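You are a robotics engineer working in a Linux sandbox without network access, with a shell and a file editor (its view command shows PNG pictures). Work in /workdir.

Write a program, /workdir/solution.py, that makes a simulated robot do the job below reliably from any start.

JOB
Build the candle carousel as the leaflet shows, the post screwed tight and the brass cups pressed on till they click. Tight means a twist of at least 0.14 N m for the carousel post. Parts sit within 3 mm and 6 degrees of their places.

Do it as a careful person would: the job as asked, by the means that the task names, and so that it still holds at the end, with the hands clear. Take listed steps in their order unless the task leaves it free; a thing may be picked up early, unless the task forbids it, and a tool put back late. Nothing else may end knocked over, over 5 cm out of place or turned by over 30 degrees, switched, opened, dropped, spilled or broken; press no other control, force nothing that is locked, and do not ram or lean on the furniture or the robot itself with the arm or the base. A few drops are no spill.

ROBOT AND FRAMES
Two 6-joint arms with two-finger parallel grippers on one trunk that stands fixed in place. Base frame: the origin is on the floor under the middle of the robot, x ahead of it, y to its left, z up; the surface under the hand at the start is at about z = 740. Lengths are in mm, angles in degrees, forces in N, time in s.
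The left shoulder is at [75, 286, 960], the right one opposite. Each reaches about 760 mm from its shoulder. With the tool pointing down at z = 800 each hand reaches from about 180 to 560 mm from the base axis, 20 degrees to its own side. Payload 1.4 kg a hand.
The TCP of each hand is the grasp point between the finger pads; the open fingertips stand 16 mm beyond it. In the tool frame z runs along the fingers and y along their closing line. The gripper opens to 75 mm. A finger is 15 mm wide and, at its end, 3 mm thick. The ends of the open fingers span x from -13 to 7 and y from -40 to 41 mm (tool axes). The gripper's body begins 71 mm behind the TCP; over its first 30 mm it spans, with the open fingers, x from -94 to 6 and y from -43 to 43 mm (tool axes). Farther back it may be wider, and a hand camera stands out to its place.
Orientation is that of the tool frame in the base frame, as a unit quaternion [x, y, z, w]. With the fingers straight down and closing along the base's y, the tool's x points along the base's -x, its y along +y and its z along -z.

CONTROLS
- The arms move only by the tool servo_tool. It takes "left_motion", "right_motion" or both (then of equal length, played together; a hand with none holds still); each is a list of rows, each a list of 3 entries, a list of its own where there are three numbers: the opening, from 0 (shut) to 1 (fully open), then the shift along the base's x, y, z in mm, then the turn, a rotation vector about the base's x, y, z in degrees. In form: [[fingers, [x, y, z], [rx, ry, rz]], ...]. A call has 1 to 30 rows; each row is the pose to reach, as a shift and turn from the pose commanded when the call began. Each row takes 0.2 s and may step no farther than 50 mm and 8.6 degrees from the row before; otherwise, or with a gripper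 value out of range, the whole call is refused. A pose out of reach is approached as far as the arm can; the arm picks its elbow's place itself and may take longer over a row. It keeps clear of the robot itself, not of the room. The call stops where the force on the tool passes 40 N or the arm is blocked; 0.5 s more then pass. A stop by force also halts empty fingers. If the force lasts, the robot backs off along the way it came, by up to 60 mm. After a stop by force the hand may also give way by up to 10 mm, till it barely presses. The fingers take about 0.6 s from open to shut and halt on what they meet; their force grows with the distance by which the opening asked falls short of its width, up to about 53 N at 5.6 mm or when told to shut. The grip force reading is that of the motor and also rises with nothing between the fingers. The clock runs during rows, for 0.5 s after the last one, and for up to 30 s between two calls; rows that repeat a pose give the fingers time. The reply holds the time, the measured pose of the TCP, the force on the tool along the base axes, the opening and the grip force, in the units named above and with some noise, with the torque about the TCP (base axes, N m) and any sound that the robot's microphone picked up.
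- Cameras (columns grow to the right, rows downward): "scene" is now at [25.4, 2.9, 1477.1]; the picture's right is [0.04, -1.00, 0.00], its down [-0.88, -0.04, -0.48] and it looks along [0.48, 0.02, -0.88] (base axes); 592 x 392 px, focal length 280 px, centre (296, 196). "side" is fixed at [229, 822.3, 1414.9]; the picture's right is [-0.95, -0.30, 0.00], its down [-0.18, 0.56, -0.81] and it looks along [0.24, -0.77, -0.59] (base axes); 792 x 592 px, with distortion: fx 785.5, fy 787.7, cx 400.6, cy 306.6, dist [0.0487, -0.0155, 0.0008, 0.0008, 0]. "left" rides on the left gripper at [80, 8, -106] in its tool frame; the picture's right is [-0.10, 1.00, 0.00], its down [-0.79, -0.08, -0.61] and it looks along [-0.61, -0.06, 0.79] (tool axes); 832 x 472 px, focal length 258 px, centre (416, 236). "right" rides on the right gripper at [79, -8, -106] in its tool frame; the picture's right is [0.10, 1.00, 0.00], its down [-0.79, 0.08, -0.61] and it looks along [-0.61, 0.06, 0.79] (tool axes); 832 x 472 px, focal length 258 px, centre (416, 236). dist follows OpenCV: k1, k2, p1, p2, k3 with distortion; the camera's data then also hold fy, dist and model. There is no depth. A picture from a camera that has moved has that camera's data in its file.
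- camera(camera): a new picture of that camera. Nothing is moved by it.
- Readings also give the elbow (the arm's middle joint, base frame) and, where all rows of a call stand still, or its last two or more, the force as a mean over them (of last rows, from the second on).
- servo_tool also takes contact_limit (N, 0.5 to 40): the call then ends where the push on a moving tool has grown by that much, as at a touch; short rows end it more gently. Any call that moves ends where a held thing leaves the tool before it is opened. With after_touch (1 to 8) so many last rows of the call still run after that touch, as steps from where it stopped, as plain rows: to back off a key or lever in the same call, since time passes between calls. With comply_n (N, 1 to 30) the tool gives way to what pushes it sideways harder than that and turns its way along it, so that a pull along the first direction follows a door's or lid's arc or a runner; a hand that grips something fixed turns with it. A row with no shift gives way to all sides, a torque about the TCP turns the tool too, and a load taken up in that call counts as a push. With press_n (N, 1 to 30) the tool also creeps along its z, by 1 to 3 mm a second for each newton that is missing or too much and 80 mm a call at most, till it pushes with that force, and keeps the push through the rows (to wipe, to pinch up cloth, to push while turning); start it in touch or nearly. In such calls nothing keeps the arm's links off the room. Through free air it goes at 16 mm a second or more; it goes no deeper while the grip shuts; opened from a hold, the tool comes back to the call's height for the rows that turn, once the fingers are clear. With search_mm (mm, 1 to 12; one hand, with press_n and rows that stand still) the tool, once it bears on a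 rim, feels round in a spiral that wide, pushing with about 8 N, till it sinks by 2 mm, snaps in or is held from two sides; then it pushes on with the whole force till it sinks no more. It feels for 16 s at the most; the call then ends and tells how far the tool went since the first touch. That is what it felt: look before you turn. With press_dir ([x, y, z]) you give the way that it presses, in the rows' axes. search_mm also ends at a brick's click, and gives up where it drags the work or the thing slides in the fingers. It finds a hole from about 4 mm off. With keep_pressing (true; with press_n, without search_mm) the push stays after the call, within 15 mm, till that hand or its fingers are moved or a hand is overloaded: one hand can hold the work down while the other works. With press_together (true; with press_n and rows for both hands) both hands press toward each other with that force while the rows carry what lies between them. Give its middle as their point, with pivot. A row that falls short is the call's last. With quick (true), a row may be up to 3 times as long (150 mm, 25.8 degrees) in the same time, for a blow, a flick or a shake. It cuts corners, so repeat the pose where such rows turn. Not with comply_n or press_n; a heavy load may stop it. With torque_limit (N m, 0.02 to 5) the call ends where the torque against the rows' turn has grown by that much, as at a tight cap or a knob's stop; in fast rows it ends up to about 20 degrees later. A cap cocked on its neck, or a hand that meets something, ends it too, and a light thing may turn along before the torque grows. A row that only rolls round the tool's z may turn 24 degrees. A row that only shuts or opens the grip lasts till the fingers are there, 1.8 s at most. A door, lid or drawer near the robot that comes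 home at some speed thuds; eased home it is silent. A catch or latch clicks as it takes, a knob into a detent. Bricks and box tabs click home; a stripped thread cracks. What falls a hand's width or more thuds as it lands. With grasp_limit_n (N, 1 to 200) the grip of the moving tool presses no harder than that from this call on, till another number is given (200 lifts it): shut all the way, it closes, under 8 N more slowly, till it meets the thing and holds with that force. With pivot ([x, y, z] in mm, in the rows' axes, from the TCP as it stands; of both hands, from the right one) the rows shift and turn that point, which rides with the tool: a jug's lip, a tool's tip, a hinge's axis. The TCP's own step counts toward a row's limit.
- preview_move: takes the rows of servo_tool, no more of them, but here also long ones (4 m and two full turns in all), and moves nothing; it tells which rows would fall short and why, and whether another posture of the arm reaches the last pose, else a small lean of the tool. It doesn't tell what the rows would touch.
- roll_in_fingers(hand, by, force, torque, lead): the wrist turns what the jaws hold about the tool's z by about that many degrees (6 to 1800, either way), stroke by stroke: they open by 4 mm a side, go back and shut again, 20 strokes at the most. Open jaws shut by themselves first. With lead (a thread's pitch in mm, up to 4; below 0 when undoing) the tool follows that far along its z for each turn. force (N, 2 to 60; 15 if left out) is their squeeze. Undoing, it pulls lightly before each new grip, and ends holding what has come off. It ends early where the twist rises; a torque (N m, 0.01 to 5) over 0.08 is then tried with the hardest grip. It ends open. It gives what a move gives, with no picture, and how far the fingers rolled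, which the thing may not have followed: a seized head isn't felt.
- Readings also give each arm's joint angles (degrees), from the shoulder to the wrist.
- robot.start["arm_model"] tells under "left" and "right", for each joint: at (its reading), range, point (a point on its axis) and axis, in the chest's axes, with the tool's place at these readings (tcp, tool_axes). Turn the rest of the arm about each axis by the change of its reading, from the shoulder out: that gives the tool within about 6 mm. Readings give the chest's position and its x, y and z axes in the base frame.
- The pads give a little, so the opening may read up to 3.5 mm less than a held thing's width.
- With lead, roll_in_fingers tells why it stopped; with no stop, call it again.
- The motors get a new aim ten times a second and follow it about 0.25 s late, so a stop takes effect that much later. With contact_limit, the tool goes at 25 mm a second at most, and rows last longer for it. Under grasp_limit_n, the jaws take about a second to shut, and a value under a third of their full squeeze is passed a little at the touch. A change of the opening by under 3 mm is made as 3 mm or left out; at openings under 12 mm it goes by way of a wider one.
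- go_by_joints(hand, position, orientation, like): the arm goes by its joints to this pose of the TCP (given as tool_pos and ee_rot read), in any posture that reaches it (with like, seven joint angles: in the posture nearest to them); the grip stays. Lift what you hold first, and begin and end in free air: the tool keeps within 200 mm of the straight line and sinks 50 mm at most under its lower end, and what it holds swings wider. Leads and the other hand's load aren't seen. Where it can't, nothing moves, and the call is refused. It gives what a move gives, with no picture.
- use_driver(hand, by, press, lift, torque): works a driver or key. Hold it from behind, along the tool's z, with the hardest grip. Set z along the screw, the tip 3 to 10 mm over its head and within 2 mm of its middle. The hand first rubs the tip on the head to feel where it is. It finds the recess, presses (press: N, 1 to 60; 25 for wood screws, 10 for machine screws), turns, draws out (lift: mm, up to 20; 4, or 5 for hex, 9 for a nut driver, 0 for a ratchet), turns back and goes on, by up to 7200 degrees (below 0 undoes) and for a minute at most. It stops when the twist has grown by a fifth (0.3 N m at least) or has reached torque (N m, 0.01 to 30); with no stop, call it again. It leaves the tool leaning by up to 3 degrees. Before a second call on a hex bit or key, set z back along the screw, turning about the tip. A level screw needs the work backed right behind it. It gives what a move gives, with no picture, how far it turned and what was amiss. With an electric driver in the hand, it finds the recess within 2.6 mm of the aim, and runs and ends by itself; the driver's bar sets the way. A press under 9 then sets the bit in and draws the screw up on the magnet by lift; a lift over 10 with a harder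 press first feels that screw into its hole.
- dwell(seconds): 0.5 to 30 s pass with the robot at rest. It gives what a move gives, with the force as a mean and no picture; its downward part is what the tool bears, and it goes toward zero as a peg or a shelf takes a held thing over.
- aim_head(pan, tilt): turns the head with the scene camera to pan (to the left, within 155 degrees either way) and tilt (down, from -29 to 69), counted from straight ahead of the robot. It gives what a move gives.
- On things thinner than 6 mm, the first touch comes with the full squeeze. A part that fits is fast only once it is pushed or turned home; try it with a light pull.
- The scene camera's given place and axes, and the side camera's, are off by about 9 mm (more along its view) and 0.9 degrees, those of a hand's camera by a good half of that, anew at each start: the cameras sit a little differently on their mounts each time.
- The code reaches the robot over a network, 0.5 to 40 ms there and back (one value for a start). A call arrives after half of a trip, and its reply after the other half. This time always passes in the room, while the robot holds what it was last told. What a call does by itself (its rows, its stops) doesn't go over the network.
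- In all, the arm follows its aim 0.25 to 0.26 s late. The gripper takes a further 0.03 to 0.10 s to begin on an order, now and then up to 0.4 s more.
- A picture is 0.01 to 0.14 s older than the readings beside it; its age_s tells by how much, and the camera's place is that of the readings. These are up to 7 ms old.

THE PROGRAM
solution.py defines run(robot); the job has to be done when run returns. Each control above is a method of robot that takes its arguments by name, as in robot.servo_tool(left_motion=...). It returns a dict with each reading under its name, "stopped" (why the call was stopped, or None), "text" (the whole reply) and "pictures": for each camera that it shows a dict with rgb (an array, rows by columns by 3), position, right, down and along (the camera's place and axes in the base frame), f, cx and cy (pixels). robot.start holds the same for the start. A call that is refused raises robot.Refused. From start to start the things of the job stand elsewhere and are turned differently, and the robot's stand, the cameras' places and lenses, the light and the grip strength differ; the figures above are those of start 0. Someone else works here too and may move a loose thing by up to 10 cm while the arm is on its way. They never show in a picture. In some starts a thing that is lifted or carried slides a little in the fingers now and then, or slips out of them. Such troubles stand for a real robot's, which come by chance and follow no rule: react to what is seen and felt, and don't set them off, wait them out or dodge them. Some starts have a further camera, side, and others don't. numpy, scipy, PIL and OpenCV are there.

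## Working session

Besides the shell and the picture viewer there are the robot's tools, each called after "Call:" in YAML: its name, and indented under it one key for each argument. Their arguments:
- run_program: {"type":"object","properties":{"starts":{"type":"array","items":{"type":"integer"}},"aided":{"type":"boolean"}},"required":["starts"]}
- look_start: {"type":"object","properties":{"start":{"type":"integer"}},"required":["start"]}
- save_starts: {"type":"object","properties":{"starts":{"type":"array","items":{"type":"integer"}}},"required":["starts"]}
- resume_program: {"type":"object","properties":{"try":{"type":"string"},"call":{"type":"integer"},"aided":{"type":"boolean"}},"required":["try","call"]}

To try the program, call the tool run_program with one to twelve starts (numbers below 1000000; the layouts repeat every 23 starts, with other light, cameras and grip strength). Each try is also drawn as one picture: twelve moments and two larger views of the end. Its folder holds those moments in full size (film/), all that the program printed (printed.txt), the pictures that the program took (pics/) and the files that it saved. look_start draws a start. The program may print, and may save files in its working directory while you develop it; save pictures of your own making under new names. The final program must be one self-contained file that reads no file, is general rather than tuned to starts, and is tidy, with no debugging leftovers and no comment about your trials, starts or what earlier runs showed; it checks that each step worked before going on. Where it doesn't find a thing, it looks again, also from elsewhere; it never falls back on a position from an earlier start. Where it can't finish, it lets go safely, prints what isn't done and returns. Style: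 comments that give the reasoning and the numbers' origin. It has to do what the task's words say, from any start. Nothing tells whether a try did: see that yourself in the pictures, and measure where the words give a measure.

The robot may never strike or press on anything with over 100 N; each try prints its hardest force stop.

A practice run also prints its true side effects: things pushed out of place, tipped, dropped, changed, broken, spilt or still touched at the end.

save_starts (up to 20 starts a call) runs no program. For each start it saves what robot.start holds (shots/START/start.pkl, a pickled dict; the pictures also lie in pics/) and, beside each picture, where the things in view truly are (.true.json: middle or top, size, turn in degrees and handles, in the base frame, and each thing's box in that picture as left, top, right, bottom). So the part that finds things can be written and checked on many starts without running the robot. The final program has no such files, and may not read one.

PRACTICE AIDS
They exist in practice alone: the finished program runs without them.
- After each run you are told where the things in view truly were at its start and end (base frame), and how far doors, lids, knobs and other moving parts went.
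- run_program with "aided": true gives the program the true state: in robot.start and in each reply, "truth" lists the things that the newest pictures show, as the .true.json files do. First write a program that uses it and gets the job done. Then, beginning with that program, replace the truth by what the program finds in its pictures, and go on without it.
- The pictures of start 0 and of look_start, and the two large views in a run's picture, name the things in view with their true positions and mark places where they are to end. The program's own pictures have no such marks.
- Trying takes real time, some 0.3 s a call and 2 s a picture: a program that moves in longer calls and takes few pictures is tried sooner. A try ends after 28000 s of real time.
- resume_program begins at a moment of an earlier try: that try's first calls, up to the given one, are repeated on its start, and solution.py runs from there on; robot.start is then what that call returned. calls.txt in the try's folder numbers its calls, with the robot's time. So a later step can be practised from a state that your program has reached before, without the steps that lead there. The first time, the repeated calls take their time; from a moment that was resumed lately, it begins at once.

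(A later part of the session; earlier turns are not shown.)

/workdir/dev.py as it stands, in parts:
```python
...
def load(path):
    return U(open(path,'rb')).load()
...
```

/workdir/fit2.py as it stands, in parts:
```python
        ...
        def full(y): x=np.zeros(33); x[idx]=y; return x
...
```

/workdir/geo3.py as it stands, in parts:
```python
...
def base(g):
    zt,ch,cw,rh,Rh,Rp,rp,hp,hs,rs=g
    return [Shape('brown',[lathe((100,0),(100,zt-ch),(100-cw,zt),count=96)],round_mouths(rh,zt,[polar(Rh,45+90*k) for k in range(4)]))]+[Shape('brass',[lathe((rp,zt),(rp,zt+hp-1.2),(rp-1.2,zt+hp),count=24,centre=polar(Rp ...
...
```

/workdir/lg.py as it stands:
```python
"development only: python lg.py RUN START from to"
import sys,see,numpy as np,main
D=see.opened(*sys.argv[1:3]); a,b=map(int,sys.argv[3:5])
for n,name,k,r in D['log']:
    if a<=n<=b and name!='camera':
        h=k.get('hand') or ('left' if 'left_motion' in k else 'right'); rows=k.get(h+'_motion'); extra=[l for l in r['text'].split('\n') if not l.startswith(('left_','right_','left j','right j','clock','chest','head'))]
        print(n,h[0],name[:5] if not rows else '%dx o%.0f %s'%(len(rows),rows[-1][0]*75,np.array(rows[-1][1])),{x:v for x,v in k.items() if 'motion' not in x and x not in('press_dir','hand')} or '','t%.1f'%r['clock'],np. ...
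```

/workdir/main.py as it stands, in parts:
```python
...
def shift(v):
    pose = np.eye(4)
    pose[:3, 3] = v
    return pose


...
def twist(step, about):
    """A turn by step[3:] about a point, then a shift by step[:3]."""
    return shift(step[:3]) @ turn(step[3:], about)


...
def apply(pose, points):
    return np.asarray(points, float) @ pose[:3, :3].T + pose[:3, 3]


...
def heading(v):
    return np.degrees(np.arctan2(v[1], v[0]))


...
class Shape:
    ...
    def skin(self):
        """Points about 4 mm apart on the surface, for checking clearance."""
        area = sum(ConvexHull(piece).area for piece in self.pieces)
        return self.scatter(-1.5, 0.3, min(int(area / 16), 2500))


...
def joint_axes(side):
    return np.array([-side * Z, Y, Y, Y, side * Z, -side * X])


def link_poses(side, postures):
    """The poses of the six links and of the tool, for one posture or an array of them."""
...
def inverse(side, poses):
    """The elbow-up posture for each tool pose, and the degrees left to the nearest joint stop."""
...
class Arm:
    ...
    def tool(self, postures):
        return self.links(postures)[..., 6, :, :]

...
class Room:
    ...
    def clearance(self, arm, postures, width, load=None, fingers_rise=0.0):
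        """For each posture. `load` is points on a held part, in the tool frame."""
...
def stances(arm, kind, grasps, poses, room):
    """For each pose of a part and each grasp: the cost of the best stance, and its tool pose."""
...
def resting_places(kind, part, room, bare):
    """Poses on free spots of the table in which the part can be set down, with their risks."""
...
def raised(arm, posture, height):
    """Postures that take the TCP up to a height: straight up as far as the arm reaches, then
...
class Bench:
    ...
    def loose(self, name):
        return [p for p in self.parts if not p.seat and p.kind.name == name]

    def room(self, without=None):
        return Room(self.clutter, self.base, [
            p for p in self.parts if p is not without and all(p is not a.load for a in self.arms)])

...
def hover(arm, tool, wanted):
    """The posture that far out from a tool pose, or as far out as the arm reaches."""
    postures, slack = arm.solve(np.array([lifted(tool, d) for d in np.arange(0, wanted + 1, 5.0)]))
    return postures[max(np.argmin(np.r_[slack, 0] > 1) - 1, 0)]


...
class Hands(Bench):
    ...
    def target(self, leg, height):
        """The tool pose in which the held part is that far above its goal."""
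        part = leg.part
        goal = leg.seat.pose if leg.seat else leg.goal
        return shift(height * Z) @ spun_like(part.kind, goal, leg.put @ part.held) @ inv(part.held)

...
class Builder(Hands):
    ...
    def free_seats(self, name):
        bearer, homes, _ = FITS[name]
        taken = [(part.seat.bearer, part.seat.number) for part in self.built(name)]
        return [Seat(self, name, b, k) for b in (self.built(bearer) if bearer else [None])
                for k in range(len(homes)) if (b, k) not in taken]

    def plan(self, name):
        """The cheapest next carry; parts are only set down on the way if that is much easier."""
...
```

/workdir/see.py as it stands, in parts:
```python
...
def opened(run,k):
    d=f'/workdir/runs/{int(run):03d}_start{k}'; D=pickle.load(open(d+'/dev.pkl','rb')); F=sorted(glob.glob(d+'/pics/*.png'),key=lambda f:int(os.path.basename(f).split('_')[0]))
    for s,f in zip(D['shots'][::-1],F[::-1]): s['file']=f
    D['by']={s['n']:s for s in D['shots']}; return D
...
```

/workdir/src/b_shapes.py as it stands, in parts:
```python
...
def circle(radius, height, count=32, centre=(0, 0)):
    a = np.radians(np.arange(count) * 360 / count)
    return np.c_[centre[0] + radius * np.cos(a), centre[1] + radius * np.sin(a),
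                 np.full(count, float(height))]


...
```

Call:
resume_program:
  try: "023_start3"
  call: 154

```text
start 3: the program ran to its end; ended at 657 s after 212 calls; force stops 0; side effects: cr vane0 is still touched; picture: runs/024_start3/film.png
truly, at the start (base frame, mm): carousel base middle [384.0, -41.0, 757.0], turned -90.0 degrees; red taper candle middle [467.0, -265.0, 785.0], turned -88.0 degrees; wax fir tree middle [224.0, -106.0, 768.0], turned -147.0 degrees; red taper candle middle [469.0, -310.0, 785.0], turned -88.0 degrees; wax fir tree middle [536.0, -315.0, 768.0], turned -125.0 degrees; red taper candle middle [471.0, -355.0, 785.0], turned -88.0 degrees; wax fir tree middle [328.0, -180.0, 768.0], turned 99.0 degrees; red taper candle middle [472.0, -400.0, 785.0], turned -88.0 degrees; wax fir tree middle [368.0, -295.0, 768.0], turned 103.0 degrees; rotor hub middle [298.0, 212.0, 755.0], turned -80.0 degrees; rotor vane middle [424.0, 291.0, 750.0], turned -41.0 degrees; rotor vane middle [203.0, -41.0, 750.0], turned 158.0 degrees; rotor vane middle [546.0, 97.0, 750.0], turned 80.0 degrees; rotor vane middle [384.0, 128.0, 764.0], turned -90.0 degrees; rotor vane middle [440.0, 128.0, 764.0], turned -90.0 degrees; rotor vane middle [562.0, 265.0, 750.0], turned -157.0 degrees
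truly, at the end (base frame, mm): carousel base middle [385.0, -41.0, 757.0], turned -89.0 degrees; red taper candle middle [467.0, -265.0, 785.0], turned -88.0 degrees; wax fir tree middle [224.0, -106.0, 768.0], turned -147.0 degrees; red taper candle middle [469.0, -310.0, 785.0], turned -88.0 degrees; wax fir tree middle [536.0, -315.0, 768.0], turned -125.0 degrees; red taper candle middle [471.0, -355.0, 785.0], turned -88.0 degrees; wax fir tree middle [328.0, -180.0, 768.0], turned 99.0 degrees; red taper candle middle [472.0, -400.0, 785.0], turned -88.0 degrees; wax fir tree middle [368.0, -295.0, 768.0], turned 103.0 degrees; rotor hub middle [385.0, -41.0, 903.0], turned -79.0 degrees; rotor vane middle [210.0, -428.0, 956.0], turned 158.0 degrees; rotor vane middle [203.0, -41.0, 750.0], turned 158.0 degrees; rotor vane middle [546.0, 97.0, 750.0], turned 80.0 degrees; rotor vane middle [446.0, -63.0, 916.0], turned -19.0 degrees; rotor vane middle [398.0, -105.0, 914.0], turned -79.0 degrees; rotor vane middle [337.0, -84.0, 917.0], turned -139.0 degrees
154 hub l 5 =2.2 1s 1.2,-2.2,45.4 -1.3,0.7,18.9 1.8,-1.9,6.3 1.8,-2.3,-2.1 chk [-0.5 -0.4 -0.5] 0.98
175 vane l 9 =2.7 1s 1.3,1.8,47.5 0.5,0.9,23.4 0.1,-0.4,3.8 0.0,-0.2,0.3 chk [-0.1  1.   2.8] 0.71
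195 vane l 9 =2.9 1s 3.9,1.2,46.9 -2.0,-0.3,19.9 -0.0,0.3,9.0 -0.4,0.4,-0.1 chk [ 0.7  3.1 -0.8] 0.73
215 vane l 22 >13.1 7s
231 vane l 4 >13.1 7s
246 vane l 7 >11.5 7s
262 vane l 6 >5.6 2s
278 vane r 21 =3.4 0s -0.2,1.2,42.1 0.9,-0.8,21.2 -6.1,4.1,12.2 4.1,-1.7,12.8 -0.5,0.5,4.2 -0.7,0.8,-0.7 chk [-0.2 -1.7 -3.8] 1.00
305 vane l 4 >13.9 5s
324 vane r 16 >10.8 4s
Trouble: no clear way for the right arm
365 stock [385.3 -40.5] po0 tr4 cu4 ca4 hu0 va3 []
365 vane r 16 >10.5 2s
Trouble: no clear way for the right arm
```

```bash
cd /workdir && ls runs | tail -2 && python see.py 24 3 | cut -c1-250 | sed -n '1,24p'; python lg.py 24 3 164 195 100 | cut -c1-200
```

```text
023_start3
024_start3
157 l take HUB 0.96/238 [ 0.4 -0.  -0.1 -0.2 -0.4 -0.5]
160 l take HUB 0.98/257 [ 1.   0.4  0.1 -0.  -0.2  0.1]
165 l observe HUB 0.97/215 [ 0.7 -1.   0.3  0.   0.3  0.1] BASE 0.94/275 [ 0.4  2.2  0.3 -0.1 -0.2  0.2] POST 0.91/112 [-0.   0.1  0.2 -0.  -0.  -0. ]
167 l observe HUB 0.94/215 [-0.1  0.   0.  -0.   0.1 -0. ] BASE 0.96/281 [ 0.5 -0.3  0.1 -0.1 -0.1 -0.2] POST 0.93/98 [-0.1  0.1  0.2 -0.  -0.  -0. ]
169 l observe HUB 0.95/215 [ 0.1 -0.1 -0.1 -0.   0.1 -0. ] BASE 0.97/275 [-0.8  0.1 -0.7  0.1  0.1 -0. ] POST 0.95/95 [-0.1  0.1  0.1 -0.1 -0.1 -0. ]
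171 l observe HUB 0.93/215 [-0.  -0.   0.  -0.1  0.   0. ] BASE 0.99/272 [ 0.4  0.1  0.2 -0.   0.   0.1] POST 0.97/95 [-0.   0.   0.1 -0.1 -0.1 -0. ]
175 l install BASE 0.99/212 [ 0.4  0.1  0.5 -0.   0.   0. ] POST 0.99/321 [ 0.3 -0.5 -1.5  0.3  0.3 -0. ] HUB 0.98/249 [ 0.5 -0.5 -0.5 -0.4 -0.5 -0.1]
177 l take VANE 0.84/112 [ 0.4  1.  -1.   0.4  0.5  0.2] VANE 0.83/112 [ 0.4  1.1 -0.8  0.5  0.5  0.2]
180 l take VANE 0.75/88 [ 0.4 -1.   0.5  0.   0.2 -0.1]
185 l observe VANE 0.84/37 [ 0.8 -0.2  0.9 -0.  -1.  -0.2] BASE 0.97/40 [-0.2 -0.2  0.2 -0.   0.   0.1] HUB 0.98/258 [-0.  -0.3 -0.7 -0.1 -0.5 -0.1]
187 l observe VANE 0.41/37 [ 0.1 -0.1  0.4  0.1  0.1 -0. ] VANE 0.41/37 [ 0.3 -0.1  0.3  0.1  0.   0. ] BASE 1.00/72 [ 0.  -0.1 -0.2  0.  -0.  -0.2] HUB 0.99/284 [ 0.3  0.1 -0.  -0.2 -0.2  0.2]
189 l observe VANE 0.40/19 [-0. -0.  0.  0.  0.  0.] VANE 0.40/19 [-0.1 -0.   0.1  0.   0.1  0. ] BASE 0.97/116 [-0.2 -0.4 -0.2 -0.   0.  -0.2] HUB 0.99/264 [-0.1  0.1  0.3  0.3  0.   0.1]
191 l observe VANE 0.20/7 [-0.   0.   0.4  0.2  0.5 -0. ] VANE 0.20/7 [-0.1  0.   0.2  0.1  0.4  0. ] BASE 0.96/120 [-0.2  0.4 -0.6  0.   0.  -0. ] HUB 0.97/263 [ 0.2 -0.2  0.1  1.   1.8 -0.2]
195 l install BASE 0.97/40 [0.9 0.3 0.6 0.  0.  0.3] HUB 0.92/311 [-0.6  0.2 -0.1  0.2  1.2  0.3] VANE 0.71/65 [ 0.1 -0.1 -0.1  1.   2.8  0.1]
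197 l take VANE 0.88/112 [ 0.3  0.9 -1.2 -0.5  1.4 -0.1] VANE 0.88/112 [ 0.3  1.  -1.1 -0.4  1.5 -0. ]
200 l take VANE 0.80/89 [-0.6 -0.3  0.1  0.1  1.7  0.4]
205 l observe VANE 0.87/38 [ 0.2 -0.1  1.3  1.3  0.  -0.1] BASE 1.00/54 [-2.   0.4  0.1 -0.1 -0.  -0.4] HUB 0.82/353 [-0.2 -1.1 -0.3 -0.2  1.2  0.9]
207 l observe VANE 0.46/37 [-0.1 -0.7 -0.5 -2.4 -0.3  0.1] VANE 0.37/35 [-0.1 -1.8 -0.6 -3.9 -0.5  0.5] BASE 0.93/102 [1.8 0.8 0.4 0.  0.  0.3] HUB 0.83/375 [-0.1 -0.1 -0.  -0.   0.4 -0.1]
209 l observe VANE 0.41/22 [-0.  -0.1  0.1  0.1 -0.   0. ] VANE 0.28/25 [-0.2 -1.1 -4.2 -6.7 -0.9  0.5] BASE 0.96/116 [-1.  -0.9  0.1  0.1 -0.  -0.1] HUB 0.75/338 [ 0.   0.3  0.   0.4 -0.1  0.9]
211 l observe VANE 0.10/8 [-0.  -0.1 -0.6 -0.9 -0.1  0. ] VANE 0.10/8 [-0.  -0.1 -0.6 -0.9 -0.1  0.1] BASE 0.98/132 [ 0.3  0.5 -1.   0.1  0.1 -0.1] HUB 0.80/339 [-0.1 -0.4 -0.1  0.8  0.2  0.6]
215 l install BASE 0.93/41 [ 0.7  0.8  0.2 -0.  -0.   0.2] HUB 0.79/398 [-0.   0.7  0.4 -0.2 -0.6  0.8] VANE 0.73/73 [-0.2 -0.1  0.7  3.1 -0.8  0.5]
217 l take VANE 0.99/156 [ 1.8 -0.6 -2.3  0.1  0.5 -0.3]
220 l take VANE 0.99/176 [-0.1 -1.9 -0.2  0.1 -0.4 -0.1]
226 l set_down VANE 0.99/148 [-0.1  0.1  1.  -0.1  0.2 -0.1]
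164 l 20x o0 [  89.  -253.4  165.5]  t316.3 [382.3 -36.8 960.8] F [-0.9  1.7 -0.8] Mz -0.04 w 55.3 
166 l 6x o0 [ -1.5   3.4 -23. ]  t318.1 [380.  -33.2 934.7] F [ 2.  -1.   1.5] Mz 0.0 w 55.3 
168 l 9x o0 [  0.7  -0.8 -16.9]  t320.5 [381.7 -35.8 921.6] F [ 1.3 -0.9  1. ] Mz -0.04 w 55.3 
170 l 5x o0 [ -0.5  -0.1 -15.4]  t322.1 [381.7 -35.7 913.2] F [ 1.  -0.8  4.8] Mz -0.01 w 55.3 
172 l 2x o0 [ 1.5 -1.2 11. ]  t323.3 [381.7 -35.3 913.8] F [-4.4  3.8 -1.8] Mz 0.01 w 55.3 
173 l 2x o66 [0. 0. 0.] {'grasp_limit_n': 200} t324.4 [382.5 -35.9 914.3] F [ 1.  -0.3 -0.8] Mz -0.01 w 66.1 
174 l 6x o66 [ 0.6  0.9 38.2]  t326.1 [382.7 -35.5 953.1] F [ 0.9 -0.9 -0.7] Mz -0.04 w 66.1 
176 l 12x o20 [ -1.5 202.8 -97.9]  t329.9 [381.7 168.7 859.4] F [-0.2  0.1  2.7] Mz 0.0 w 20.4 
178 l 2x o20 [  0.8   0.8 -16. ]  t330.9 [381.7 168.5 842.8] F [-0.7  1.   0.7] Mz -0.02 w 20.4 
179 l 5x o20 [ -1.   -0.  -46.1] {'contact_limit': 20} t333.3 [382.  168.3 795.9] F [-2.7  1.   0.8] Mz -0.01 w 20.4 
181 l 5x o20 [ -1.2  -1.2 -15.1] {'contact_limit': 20} t334.9 [382.  167.5 781.3] F [ 0.1 -0.1 -0.8] Mz -0.03 w 20.4 
182 l 2x o0 [0. 0. 0.] {'grasp_limit_n': 25} t336.2 [381.3 167.4 780.4] F [0.  0.7 0.3] Mz 0.03 w 9.4 
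183 l 4x o0 [ 1.8  0.6 31.2]  t337.5 [380.7 168.  808.9] F [ 1.8 -0.5 -0.6] Mz 0.0 w 9.4 
184 l 14x o0 [  27.8 -215.3  170.9]  t340.9 [409.6 -46.6 982.6] F [-2.1  1.9 -0.9] Mz -0.04 w 9.4 
186 l 4x o0 [ -1.3  -0.5 -23.2]  t342.3 [409.  -47.7 958. ] F [ 0.4 -1.3  1. ] Mz -0.01 w 9.4 
188 l 9x o0 [ -1.   -1.2 -20.4]  t344.7 [408.  -49.4 938.6] F [ 0.6 -0.1 -0.2] Mz 0.0 w 9.4 
190 l 5x o0 [ -0.4  -0.2 -13. ]  t346.3 [408.7 -49.6 933.7] F [ 1.5 -1.2  3.9] Mz -0.05 w 9.4 
192 l 2x o0 [ 1.3 -0.7  8.9]  t347.3 [409.2 -49.2 934.1] F [ 1.1 -2.6  0.2] Mz 0.01 w 9.4 
193 l 2x o20 [0. 0. 0.] {'grasp_limit_n': 200} t348.4 [408.7 -49.7 933.9] F [-0.7  0.2  0. ] Mz 0.0 w 20.2 
194 l 7x o20 [ 1.1  1.5 40.4]  t350.4 [409.3 -48.7 976.5] F [-0.7  1.  -0.9] Mz 0.03 w 20.2 
```

View /workdir/runs/024_start3/film.png

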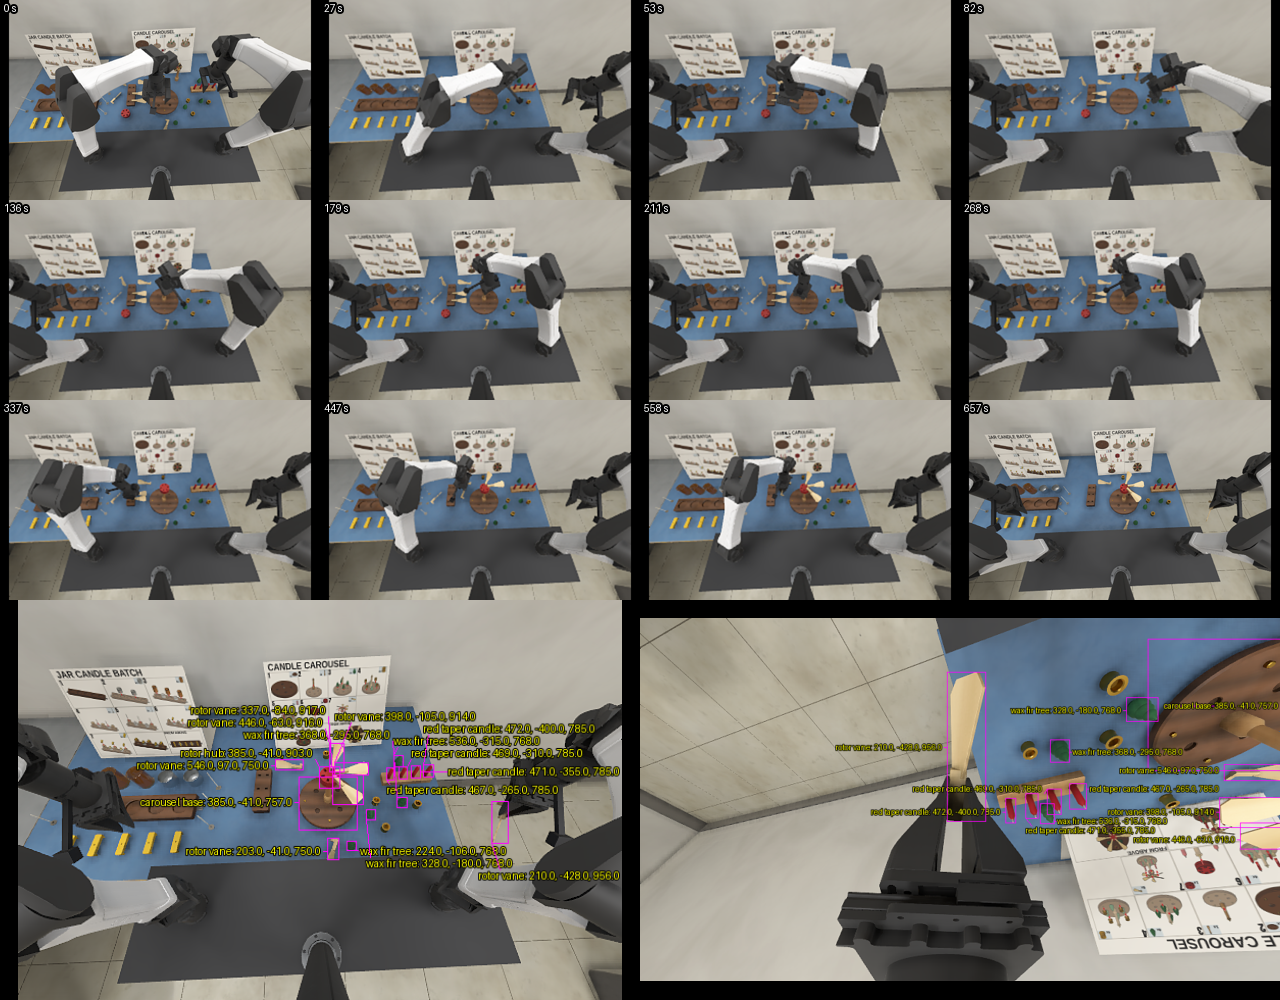

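```bash
cd /workdir && python see.py 24 3 | cut -c1-200 | awk '$1>=217' ; python see.py 24 3 165 169 175 185 187 189 191 195 215 h=75 z=2.3 c=3
```

```text
217 l take VANE 0.99/156 [ 1.8 -0.6 -2.3  0.1  0.5 -0.3]
220 l take VANE 0.99/176 [-0.1 -1.9 -0.2  0.1 -0.4 -0.1]
226 l set_down VANE 0.99/148 [-0.1  0.1  1.  -0.1  0.2 -0.1]
233 l take VANE 0.92/128 [-0.8 -0.5 -0.6  0.5 -0.2 -0.3]
236 l take VANE 1.00/154 [ 0.4 -0.3  1.1  0.2  0.1 -0.1]
241 l set_down VANE 0.98/58 [-0.4 -0.2  0.3 -0.1  0.   0.1]
248 l take VANE 0.97/137 [-0.8 -1.4 -0.5  1.1 -0.1 -0.6]
251 l take VANE 0.89/132 [ 0.6  1.2  0.4 -0.1  0.1  0.3]
257 l set_down VANE 0.98/62 [ 0.9  0.3 -0.1 -0.2 -0.2 -0.3]
264 l take VANE 0.99/88 [-1.3  0.1 -0.4 -5.6 -0.6 -0.3]
267 l take VANE 0.82/85 [ 0.9 -2.9 -1.2 -2.4 -0.2  0.9]
273 l set_down VANE 0.95/39 [-0.3  1.8 -0.4  0.2 -0.4  0. ]
281 r take VANE 1.00/131 [ 2.8 -3.6 -1.2  0.2  6.3 -1.2]
284 r take VANE 0.82/182 [-2.8  3.4 -0.8  1.2  1.7 -0.1]
291 r observe VANE 0.99/153 [-1.2 -0.7  0.3 -0.3  1.6  0.4] BASE 0.91/214 [ 1.6 -3.5  0.8 -0.1  0.3 -0.6] HUB 0.84/239 [-1.   1.2 -0.1  0.8 -0.6 -0.9]
293 r observe VANE 0.98/153 [ 0.  -0.   0.2  0.1 -0.1 -0.1] BASE 0.90/225 [-1.4  2.  -0.3  0.1  0.1  0. ] HUB 0.87/230 [-0.8  0.   0.6  1.1  0.5  1.4]
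295 r observe VANE 0.99/153 [ 0.  -0.   0.  -0.  -0.  -0.1] BASE 0.90/225 [ 1.  -1.8 -0.7 -0.1  0.  -0.1] HUB 0.22/193 [-0.2  0.4 -0.   0.1  0.1  8.5]
297 r observe VANE 0.99/153 [-0.   0.1 -0.1  0.1 -0.1  0. ] BASE 0.91/231 [ 0.1  0.2  0.1  0.1 -0.   0.6] HUB 0.86/232 [ 0.4  0.4  0.3  1.1 -1.2 -9.2]
299 r observe VANE 0.99/153 [-0.   0.  -0.2 -0.1  0.1  0. ] BASE 0.92/231 [-0.5  0.3  0.4 -0.   0.  -0.4] HUB 0.76/208 [ 0.1 -0.   0.6  0.6  1.   0.2]
301 r observe VANE 0.98/91 [ 0.1  0.1  0.1  0.1 -0.4 -0. ] BASE 0.94/237 [ 0.1 -0.2 -0.4 -0.  -0.  -0. ] HUB 0.75/201 [ 0.2  0.   0.   0.7 -0.3  0.6]
305 r install BASE 0.90/238 [ 0.2 -0.1  0.1  0.2 -0.1  0.5] HUB 0.56/422 [-0.5  0.3  0.5  0.7 -0.9  1. ] VANE 1.00/150 [-0.6  1.1 -0.2 -1.7 -3.8 -1.6]
308 l take VANE 0.95/131 [ 1.2 -0.4  0.1  0.1  0.2 -0.4]
311 l take VANE 0.99/151 [-0.1  1.6  0.6 -0.2  0.4  0.3]
319 l set_down VANE 1.00/57 [-0.1 -0.2  0.3  0.   0.4  0. ]
328 r take VANE 0.99/115 [-2.9 -2.8 -1.6  1.3 -0.7 -0.2]
331 r take VANE 0.99/159 [ 0.5  0.2  1.   0.6  0.5 -0. ]
```

View /workdir/v/a.png

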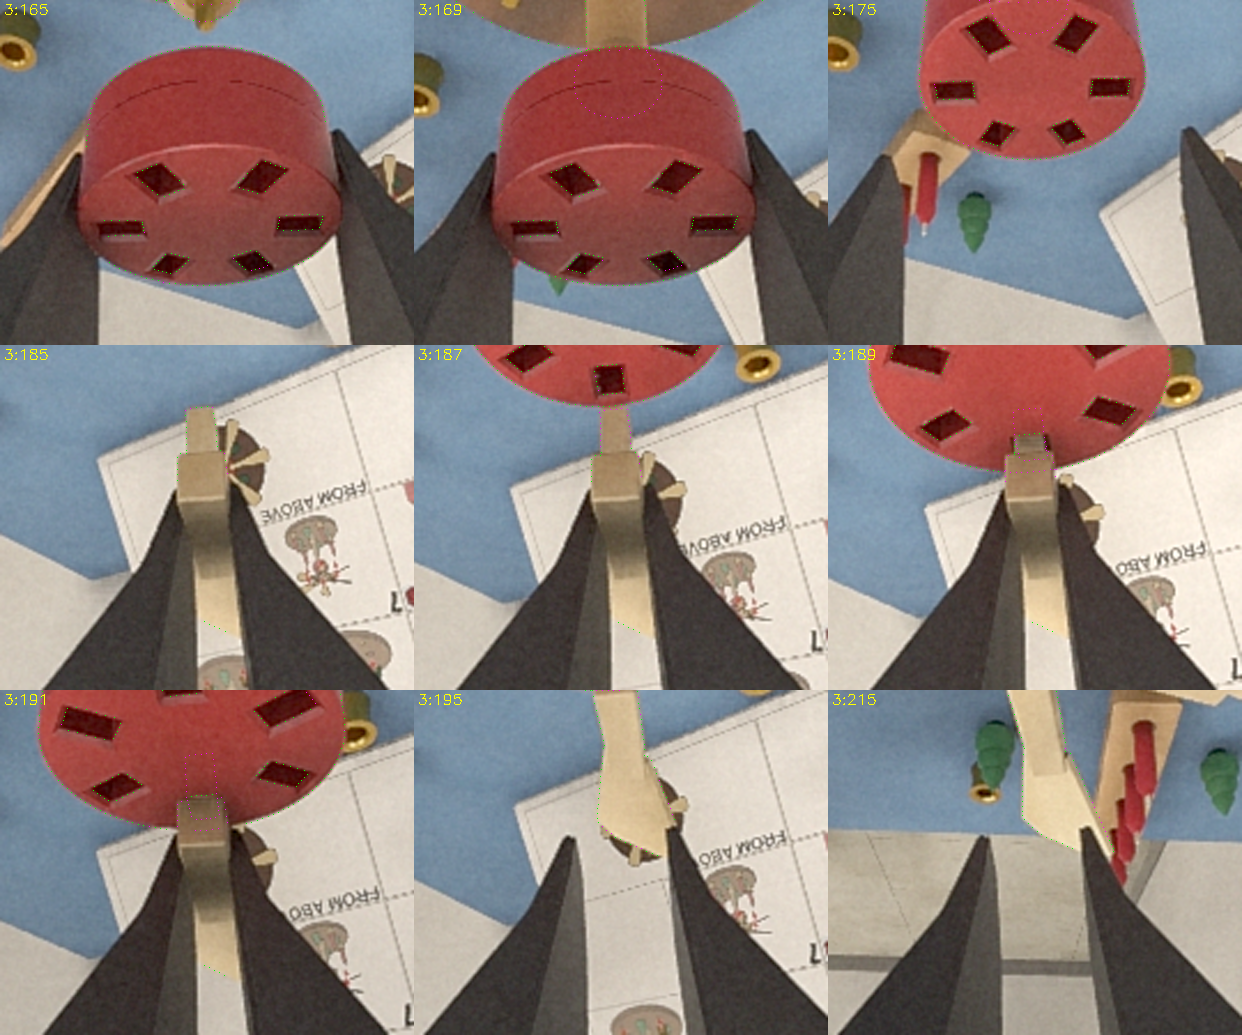

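```bash
cd /workdir && ls runs/024_start3 | tr '\n' ' '; cat > off.py <<'E'
"development only: offline look at checkpoints"
import dev,main,numpy as np,glob,time
from main import *
def ck(run,k,n):
    j=dev.load(f'/workdir/runs/{int(run):03d}_start{k}/ck_{n}.pkl'); j.__class__=main.Builder; return j
def desc(p):
    up=p[2,:3]; return '(%.0f,%.0f,%.0f) yaw %.0f up %s'%(*p[:3,3],heading(p[:,0]),np.round(up,1))
E
python - <<'E'
from off import *
for n in (215,231,246,262,278,305,324,365):
    j=ck(24,3,n); t=time.time(); leg=j.plan('vane')
    print(n,leg.arm.name,leg.choice%30,'%.1f'%leg.cost,desc(leg.part.pose),'->',desc(leg.goal),'%.1fs'%(time.time()-t))
j=ck(24,3,365); leg=j.plan('vane'); arm=leg.arm
goal=hover(arm,j.target(leg,0),35); room=j.room(); load=apply(arm.load.held,arm.load.shape.skin[:150])
print(arm.posture,goal,room.clearance(arm,np.array([arm.posture,goal]),arm.opening,load))
up=raised(arm,goal,1000); print(np.c_[arm.tool(up)[:,:3,3],room.clearance(arm,up,0,load),room.clearance(arm,up,0)][::2])
E
```

```text
calls.txt ck_154.pkl ck_175.pkl ck_195.pkl ck_215.pkl ck_231.pkl ck_246.pkl ck_262.pkl ck_278.pkl ck_305.pkl ck_324.pkl ck_365.pkl dev.pkl film film.png pics printed.txt solution.py 215 left 22 13.1 (601,284,746) yaw -157 up [ 0.1 -1.   0.2] -> (559,309,745) yaw -91 up [ 0.1 -1.   0.2] 7.2s
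231 left 4 13.1 (560,308,744) yaw -91 up [ 0.1 -1.   0.2] -> (418,113,745) yaw -19 up [ 0.1 -1.   0.2] 6.6s
246 left 7 11.5 (418,112,744) yaw -19 up [ 0.1 -1.   0.1] -> (496,321,752) yaw -3 up [-0.2 -0.5  0.8] 6.1s
262 left 6 5.6 (495,319,752) yaw -3 up [-0.2 -0.5  0.8] -> (246,124,752) yaw -99 up [-0.2 -0.5  0.8] 1.9s
278 right 21 3.4 (247,124,752) yaw -99 up [-0.2 -0.5  0.8] -> (371,-53,916) yaw -140 up [ 0.  -0.1  1. ] 0.4s
305 left 4 13.9 (389,319,743) yaw -40 up [ 0.1 -1.   0.2] -> (418,113,745) yaw -19 up [ 0.1 -1.   0.2] 5.0s
324 right 16 10.8 (418,111,744) yaw -19 up [ 0.1 -1.   0.2] -> (431,134,752) yaw -51 up [-0.2 -0.5  0.8] 4.4s
365 right 16 10.5 (415,109,743) yaw -19 up [ 0.1 -1.   0.2] -> (431,134,752) yaw -51 up [-0.2 -0.5  0.8] 1.5s
[-35.8  -7.4 111.   72.   89.1 -10.4] [ 61.1  53.6  99.5 -18.3 122.2 -63.7] [25.   4.3]
[[ 410.7  101.4  781.6    4.3    9. ]
 [ 410.7  101.4  801.6    3.2    3.2]
 [ 410.7  101.4  821.6   -9.5   -9.5]
 [ 410.7  101.4  841.6   -9.9   -9.9]
 [ 410.7  101.4  861.6   -5.3   -5.3]
 [ 410.7  101.4  881.6    9.9    9.9]
 [ 410.7  101.4  901.6   25.    25. ]
 [ 410.7  101.4  921.6   25.    25. ]
 [ 410.7  101.4  941.6   25.    25. ]
 [ 410.7  101.4  961.6   25.    25. ]
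 [ 410.7  101.4  981.6   25.    25. ]
 [ 410.7  101.4 1001.6   25.    25. ]]
```

```bash
cd /workdir && cat >> off.py <<'E'
def plot(j,extra=(),path='v/a.png',scale=1.3):
    "top view: x up, y left"
    W,H=int(1300*scale),int(640*scale); im=np.full((H,W,3),60,np.uint8); f=lambda p:np.int32(np.c_[(650-np.atleast_2d(p)[:,1])*scale,(780-np.atleast_2d(p)[:,0])*scale])
    if j.bare is not None:
        for q in f(CORNER+CELL*np.argwhere(j.bare)): cv2.circle(im,tuple(q),3,(110,90,70),-1)
    c=j.clutter[j.clutter[:,2].argsort()]
    for p,q in zip(c,f(c)): v=int(min(255,90+(p[2]-740)*1.5)); cv2.circle(im,tuple(q),3,(v,v,v),-1)
    cv2.circle(im,tuple(f(j.base[:3,3])[0]),int(100*scale),(40,70,120),-1)
    col=dict(post=(120,170,220),tree=(0,200,0),cup=(0,220,255),candle=(0,0,255),hub=(60,60,220),vane=(170,230,250))
    def sh(shape,pose,c,t=-1):
        for pc in shape.pieces:
            h=cv2.convexHull(f(apply(pose,pc))); cv2.fillConvexPoly(im,h,c) if t<0 else cv2.polylines(im,[h],True,c,t)
    for p in j.parts: sh(p.shape,p.pose,col[p.kind.name])
    for shape,pose,c in extra: sh(shape,pose,c,1)
    if path: cv2.imwrite(path,im)
    return im
E
python - <<'E'
from off import *
j=ck(24,3,215); part=j.plan('vane').part; room=j.room(part); P,risk=resting_places(part.kind,part,room,j.bare); P=np.array(P)
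flat=P[:,2,2]>.5; print(len(P),flat.sum()); G=GRASPS['vane']; ex=[]
for arm in j.arms:
    c,t=stances(arm,part.kind,G,P,room); s,_=stances(arm,part.kind,G,[x.pose for x in j.free_seats('vane')],room); o,_=stances(arm,part.kind,G,[p.pose for p in j.loose('vane')],j.room(part))
    print(arm.name)
    for g in range(len(G)):
        if np.isfinite(c[:,g]).any() or np.isfinite(s[:,g]).any(): print(g,'yaw',180*(g>=15),'pitch',(-20,0,15,28,38)[g//3%5],['top','s-','s+'][g%3],'flat',np.isfinite(c[flat,g]).sum(),'%.1f'%c[flat,g].min(),'side',np.isfinite(c[~flat,g]).sum(),'%.1f'%c[~flat,g].min(),'seats',s[:,g])
    for k in np.flatnonzero(flat&np.isfinite(c[:,1::3]).any(1)): ex.append((VANE,P[k],(255,255,0) if arm.side>0 else (255,0,255)))
plot(j,ex,scale=1)
E
```

```text
410 206
left
0 yaw 0 pitch -20 top flat 26 0.3 side 0 inf seats [inf inf inf inf]
1 yaw 0 pitch -20 s- flat 0 inf side 43 0.4 seats [inf inf inf inf]
3 yaw 0 pitch 0 top flat 35 0.1 side 0 inf seats [inf inf inf inf]
4 yaw 0 pitch 0 s- flat 1 1.5 side 43 0.2 seats [inf inf inf inf]
6 yaw 0 pitch 15 top flat 38 0.1 side 0 inf seats [inf inf inf inf]
7 yaw 0 pitch 15 s- flat 4 2.7 side 38 0.2 seats [inf inf inf inf]
9 yaw 0 pitch 28 top flat 35 0.2 side 0 inf seats [inf inf inf inf]
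10 yaw 0 pitch 28 s- flat 6 0.8 side 34 0.4 seats [inf inf inf inf]
12 yaw 0 pitch 38 top flat 30 0.3 side 0 inf seats [inf inf inf inf]
13 yaw 0 pitch 38 s- flat 4 2.6 side 22 0.6 seats [inf inf inf inf]
15 yaw 180 pitch -20 top flat 32 1.0 side 0 inf seats [inf inf inf inf]
16 yaw 180 pitch -20 s- flat 4 0.7 side 45 0.4 seats [inf inf inf inf]
18 yaw 180 pitch 0 top flat 26 0.7 side 0 inf seats [inf inf inf inf]
19 yaw 180 pitch 0 s- flat 0 inf side 52 0.1 seats [inf inf inf inf]
21 yaw 180 pitch 15 top flat 26 0.7 side 0 inf seats [inf 1.7 1.2 inf]
22 yaw 180 pitch 15 s- flat 0 inf side 52 0.1 seats [inf inf inf inf]
24 yaw 180 pitch 28 top flat 22 0.8 side 0 inf seats [inf 0.9 0.9 inf]
25 yaw 180 pitch 28 s- flat 0 inf side 49 0.3 seats [inf inf inf inf]
27 yaw 180 pitch 38 top flat 11 3.0 side 0 inf seats [inf  1.  1. inf]
28 yaw 180 pitch 38 s- flat 0 inf side 48 0.5 seats [inf inf inf inf]
right
0 yaw 0 pitch -20 top flat 5 0.5 side 0 inf seats [inf inf 0.6 inf]
1 yaw 0 pitch -20 s- flat 0 inf side 25 0.4 seats [inf inf inf inf]
3 yaw 0 pitch 0 top flat 7 0.2 side 0 inf seats [inf inf inf inf]
4 yaw 0 pitch 0 s- flat 3 1.3 side 32 0.2 seats [inf inf inf inf]
6 yaw 0 pitch 15 top flat 12 0.2 side 0 inf seats [0.8 inf inf inf]
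7 yaw 0 pitch 15 s- flat 2 4.0 side 36 0.2 seats [inf inf inf inf]
9 yaw 0 pitch 28 top flat 13 0.4 side 0 inf seats [0.5 0.5 inf inf]
10 yaw 0 pitch 28 s- flat 8 0.6 side 25 0.4 seats [inf inf inf inf]
12 yaw 0 pitch 38 top flat 8 0.5 side 0 inf seats [0.7 0.6 inf inf]
13 yaw 0 pitch 38 s- flat 5 0.7 side 15 0.6 seats [inf inf inf inf]
15 yaw 180 pitch -20 top flat 16 0.9 side 0 inf seats [inf 1.8 inf inf]
16 yaw 180 pitch -20 s- flat 3 1.2 side 7 0.5 seats [inf inf inf inf]
18 yaw 180 pitch 0 top flat 20 0.7 side 0 inf seats [inf inf inf inf]
19 yaw 180 pitch 0 s- flat 0 inf side 22 0.2 seats [inf inf inf inf]
21 yaw 180 pitch 15 top flat 24 0.7 side 0 inf seats [inf inf 1.2 0.7]
22 yaw 180 pitch 15 s- flat 0 inf side 21 0.1 seats [inf inf inf inf]
24 yaw 180 pitch 28 top flat 21 0.8 side 0 inf seats [inf inf 0.9 0.8]
25 yaw 180 pitch 28 s- flat 0 inf side 24 0.3 seats [inf inf inf inf]
27 yaw 180 pitch 38 top flat 13 2.9 side 0 inf seats [inf inf 1.  0.9]
28 yaw 180 pitch 38 s- flat 0 inf side 27 0.5 seats [inf inf inf inf]
```

View /workdir/v/a.png

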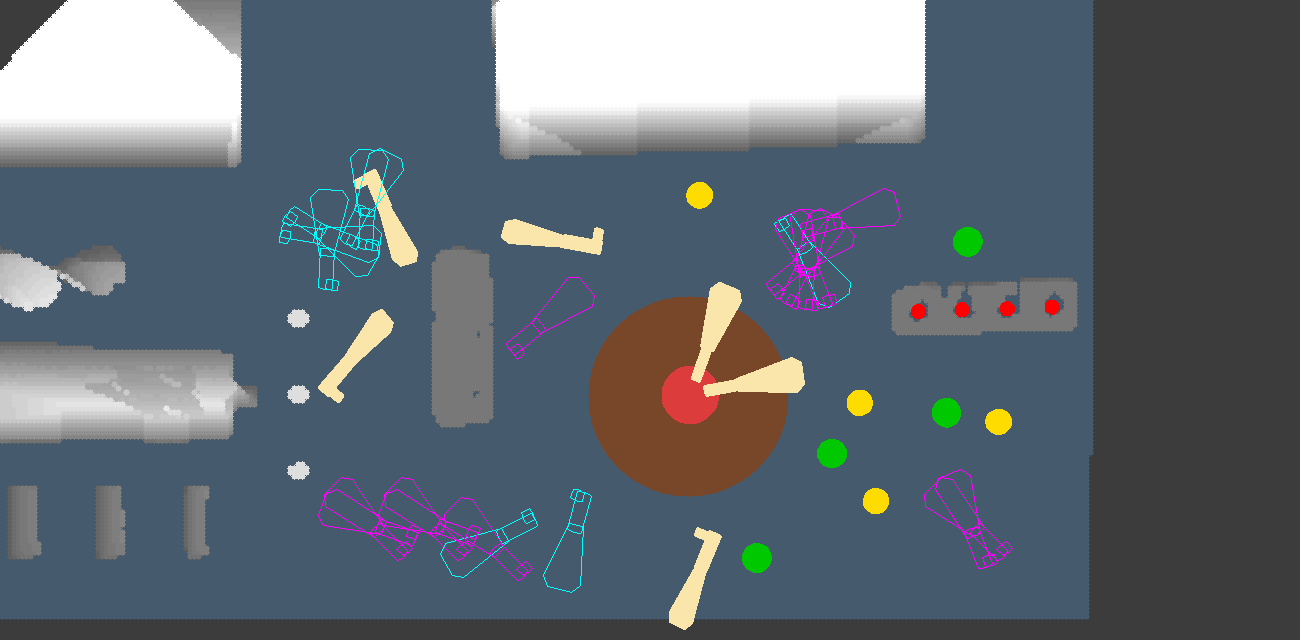

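```bash
cd /workdir && cat > k2.py <<'E'
from off import *
import see
np.set_printoptions(precision=1,suppress=True,linewidth=200)
def jac(side,q):
    L=link_poses(side,q); ax=np.einsum('kij,kj->ki',L[:6,:3,:3],joint_axes(side)); return np.c_[np.cross(ax,L[6,:3,3]-L[:6,:3,3])/1000,ax]
D=see.opened(23,3); rows=[]
for n0,n1 in ((268,300),(559,591),(591,623),(666,700),(735,769)):
    j=ck(23,3,n0); aim={a.name:a.aim for a in j.arms}
    for n,name,k,r in D['log']:
        if n0<n<=n1 and name=='servo_tool':
            h='left' if 'left_motion' in k else 'right'; side=1 if h=='left' else -1; row=k[h+'_motion'][-1]
            aim[h]=twist(np.r_[row[1],row[2]],aim[h][:3,3])@aim[h]; rd=shift(r[h+'_tool_pos']); rd[:3,:3]=Rotation.from_quat(r[h+'_ee_rot']).as_matrix()
            if r['stopped']: aim[h]=rd
            F=np.r_[r[h+'_contact_force'],r[h+'_moment']]; q=inverse(side,rd)[0]; lead=inverse(side,aim[h])[0]-q
            if F[2]>4 and len(k[h+'_motion'])in(3,5): print(n,h[0],'d',gap(aim[h],rd),'F',F[:3],F[3:]*10,'lead',lead,'tau',-jac(side,q)@F,'snap' in r['text']); rows.append(np.r_[lead,-jac(side,q)@F])
R=np.array(rows)
for k in range(6): print(k,np.polyfit(R[:,6+k],R[:,k],1).round(2).tolist())
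E
python k2.py
```

```text
288 r d [ -1.8  -0.3 -25.4  -0.2   0.4   0.7] F [ 0.5 -0.6 11.5] [ 1.5 -1.1  0. ] lead [ 0.1  2.6  1.3 -3.4 -0.2 -0.5] tau [ 0.4  5.2  2.7 -0.1 -0.1  0. ] False
289 r d [ -1.6  -1.4 -33.   -0.4   0.4   0.6] F [-1.6 -2.7 13.3] [0.4 0.  0.3] lead [ 0.   3.4  1.5 -4.3 -0.1 -0.5] tau [ 0.3  5.3  2.  -1.  -0.1  0. ] False
290 r d [ -2.5  -1.6 -41.3  -0.4   0.5   0.6] F [ 1.1  0.2 14.8] [ 0.3 -0.7  0.3] lead [ 0.1  4.2  1.9 -5.5 -0.1 -0.5] tau [ 0.3  6.7  3.6  0.  -0.1  0.1] False
291 r d [ -2.7  -1.8 -48.6  -0.4   0.5   0.6] F [-2.8 -3.7 17.5] [ 0.5 -1.4 -0.2] lead [ 0.1  5.   2.2 -6.5 -0.1 -0.5] tau [ 0.3  7.   2.5 -1.3 -0.1 -0. ] False
292 r d [ -2.8  -1.7 -54.2  -0.4   0.5   0.6] F [-4.8 -4.4 20.2] [ 0.6 -0.8  0.1] lead [ 0.1  5.7  2.3 -7.3 -0.1 -0.5] tau [-0.2  7.8  2.4 -1.8  0.1 -0. ] False
293 r d [ -3.4  -1.8 -59.8  -0.4   0.5   0.7] F [-2.8 -4.4 21.2] [ 0.3 -0.7  0.4] lead [ 0.1  6.3  2.5 -8.1 -0.1 -0.5] tau [ 0.4  8.5  3.1 -1.5 -0.1  0.1] False
582 r d [ 1.6  0.6 -8.9  0.2 -0.5  0.4] F [-1.  -0.9  5. ] [0.  0.1 0. ] lead [-0.   0.9  0.7 -2.1 -0.1 -0.5] tau [ 0.1  2.   0.8 -0.1  0.  -0. ] False
585 r d [  0.7  -0.2 -24.2   0.   -0.2   0.4] F [-4.6 -2.6 11. ] [0.2 0.  0. ] lead [-0.   2.8  1.1 -4.  -0.1 -0.5] tau [-0.1  4.   0.9 -0.9  0.1 -0. ] False
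586 r d [ -0.7   1.2 -31.5  -0.   -0.1   0.6] F [-5.9 -3.2 14.5] [-0.5  0.  -0.2] lead [ 0.2  3.7  1.3 -5.  -0.  -0.4] tau [-0.2  5.3  1.3 -1.1  0.1 -0.1] False
587 r d [ -0.8  -0.  -38.4   0.1  -0.    0.3] F [-5.2 -2.9 17.9] [-1.2 -0.4  0.4] lead [ 0.   4.5  1.7 -6.2 -0.1 -0.3] tau [-0.2  7.   2.4 -0.8  0.1  0. ] True
611 l d [  0.   -0.4 -10.    0.1  -0.2   0. ] F [-0.3  1.4  4.6] [-0.9  0.3  0.1] lead [ 0.1  1.1  0.6 -1.7  0.2  0.1] tau [ 0.3  1.6  0.5 -0.3 -0.  -0. ] False
614 l d [  0.1  -0.3 -25.2   0.1  -0.2  -0.1] F [-1.   0.7 11.4] [-0.8 -0.2 -0.3] lead [ 0.1  2.9  1.3 -4.2  0.2 -0. ] tau [-0.2  4.4  2.  -0.4  0.1 -0. ] False
615 l d [ -0.3  -0.4 -32.8   0.1  -0.2  -0.2] F [-1.5  3.1 15.1] [-0.8 -0.1 -0.1] lead [ 0.2  3.7  1.6 -5.4  0.2 -0.1] tau [ 0.2  5.4  2.  -1.  -0.1 -0.1] False
616 l d [ -0.5  -0.2 -40.3   0.1  -0.1  -0.3] F [-2.2  3.3 18.5] [-1.  -0.1 -0.3] lead [ 0.2  4.7  1.7 -6.4  0.2 -0.1] tau [ 0.   6.7  2.5 -1.1 -0.  -0.1] False
617 l d [ -0.8  -0.1 -47.9  -0.   -0.2  -0.4] F [-3.3  4.9 21.8] [-1.4 -0.5  0.1] lead [ 0.2  5.6  2.2 -7.8  0.1 -0.3] tau [ 0.1  7.7  2.5 -1.6 -0.1 -0.1] False
618 l d [ -0.4   0.2 -53.5   0.   -0.1  -0.6] F [-3.3  5.3 23.6] [-1.   0.2 -0.5] lead [ 0.1  6.4  2.1 -8.5  0.  -0.5] tau [ 0.1  8.3  2.7 -1.8 -0.1 -0.1] False
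619 l d [ -0.3  -0.4 -58.2  -0.5  -0.2  -0.4] F [-4.8  6.3 25.6] [-2.1 -1.3 -0.6] lead [ 0.   6.7  2.7 -9.9 -0.2 -0.4] tau [-0.1  8.9  2.6 -2.1 -0.1 -0.1] True
691 r d [ -5.1  -3.6 -24.5  -0.2   1.7   0.2] F [-2.8 -2.6 11.2] [-0.4 -0.1 -0.3] lead [-0.2  2.7  1.3 -2.8 -1.3 -0. ] tau [-0.1  4.2  1.5 -0.3 -0.4  0.1] False
692 r d [ -5.3  -4.  -32.    0.2   2.2   0.1] F [-5.1 -4.1 14.9] [-0.6 -0.2 -1. ] lead [-0.5  3.6  1.6 -4.  -1.9  0.1] tau [-0.3  5.4  1.5 -0.7 -0.5  0.1] False
693 r d [ -5.6  -4.2 -39.9   0.3   2.1  -0.2] F [-6.2 -3.8 18.1] [-1.5  0.3 -1.1] lead [-0.5  4.7  1.8 -5.2 -1.8  0.4] tau [-0.8  6.6  2.1 -0.7 -0.5  0.2] False
694 r d [ -6.1  -4.6 -46.9   0.6   3.1  -0.1] F [-8.7 -5.6 21.6] [-1.3  0.6 -1. ] lead [-0.8  5.7  1.6 -5.7 -2.9  0.3] tau [-1.   7.6  1.9 -1.2 -0.6  0.3] False
695 r d [ -7.5  -5.  -52.3   1.    3.6  -0.7] F [-8.3 -5.2 23.9] [-1.6  0.  -1. ] lead [-0.9  6.3  1.7 -6.2 -3.3  1.1] tau [-1.   8.8  2.7 -0.9 -0.8  0.3] False
696 r d [-17.9 -11.6 -56.8  -0.3   6.1  -0.1] F [-7.6 -5.1 22.9] [-3.   1.1 -1.2] lead [-0.8  6.3  2.  -3.8 -4.5  1.1] tau [-0.8  8.5  2.7 -0.7 -0.9  0.3] False
759 l d [ -0.    0.9 -10.4   0.3   0.   -0. ] F [-1.9  1.   4.6] [0.3 0.1 0.1] lead [-0.   1.1  0.5 -1.4  0.2 -0. ] tau [-0.2  1.4  0.1 -0.7  0.1  0. ] False
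762 l d [  0.    0.9 -25.4   0.5  -0.1   0.1] F [-0.1  1.2 10.8] [ 0.9 -0.2  0.4] lead [ 0.1  2.8  1.1 -3.7  0.5  0.2] tau [ 0.4  4.1  1.7 -0.7  0.   0. ] False
763 l d [  0.2   1.4 -33.1   0.6  -0.2   0.1] F [-0.5  1.3 12.9] [ 1.  -0.4  0. ] lead [ 0.1  3.6  1.4 -4.9  0.6  0.1] tau [ 0.3  4.8  2.  -0.8  0.1  0. ] False
764 l d [ -0.5   0.9 -40.5   0.8  -0.2   0.1] F [-1.   2.4 16.1] [0.8 0.1 0.2] lead [ 0.2  4.6  1.5 -5.8  0.8  0.3] tau [ 0.5  5.9  2.2 -1.2  0.1  0.1] False
765 l d [ -0.3   1.4 -47.3   0.8  -0.4   0.1] F [-1.5  0.3 19.8] [ 2.2 -0.1  0.2] lead [ 0.2  5.3  1.8 -6.9  0.9  0.3] tau [-0.3  7.4  3.1 -1.3  0.4 -0. ] True
0 [0.65, -0.02]
1 [0.78, -0.46]
2 [0.54, 0.47]
3 [3.14, -2.32]
4 [4.12, 0.02]
5 [2.86, -0.16]
```

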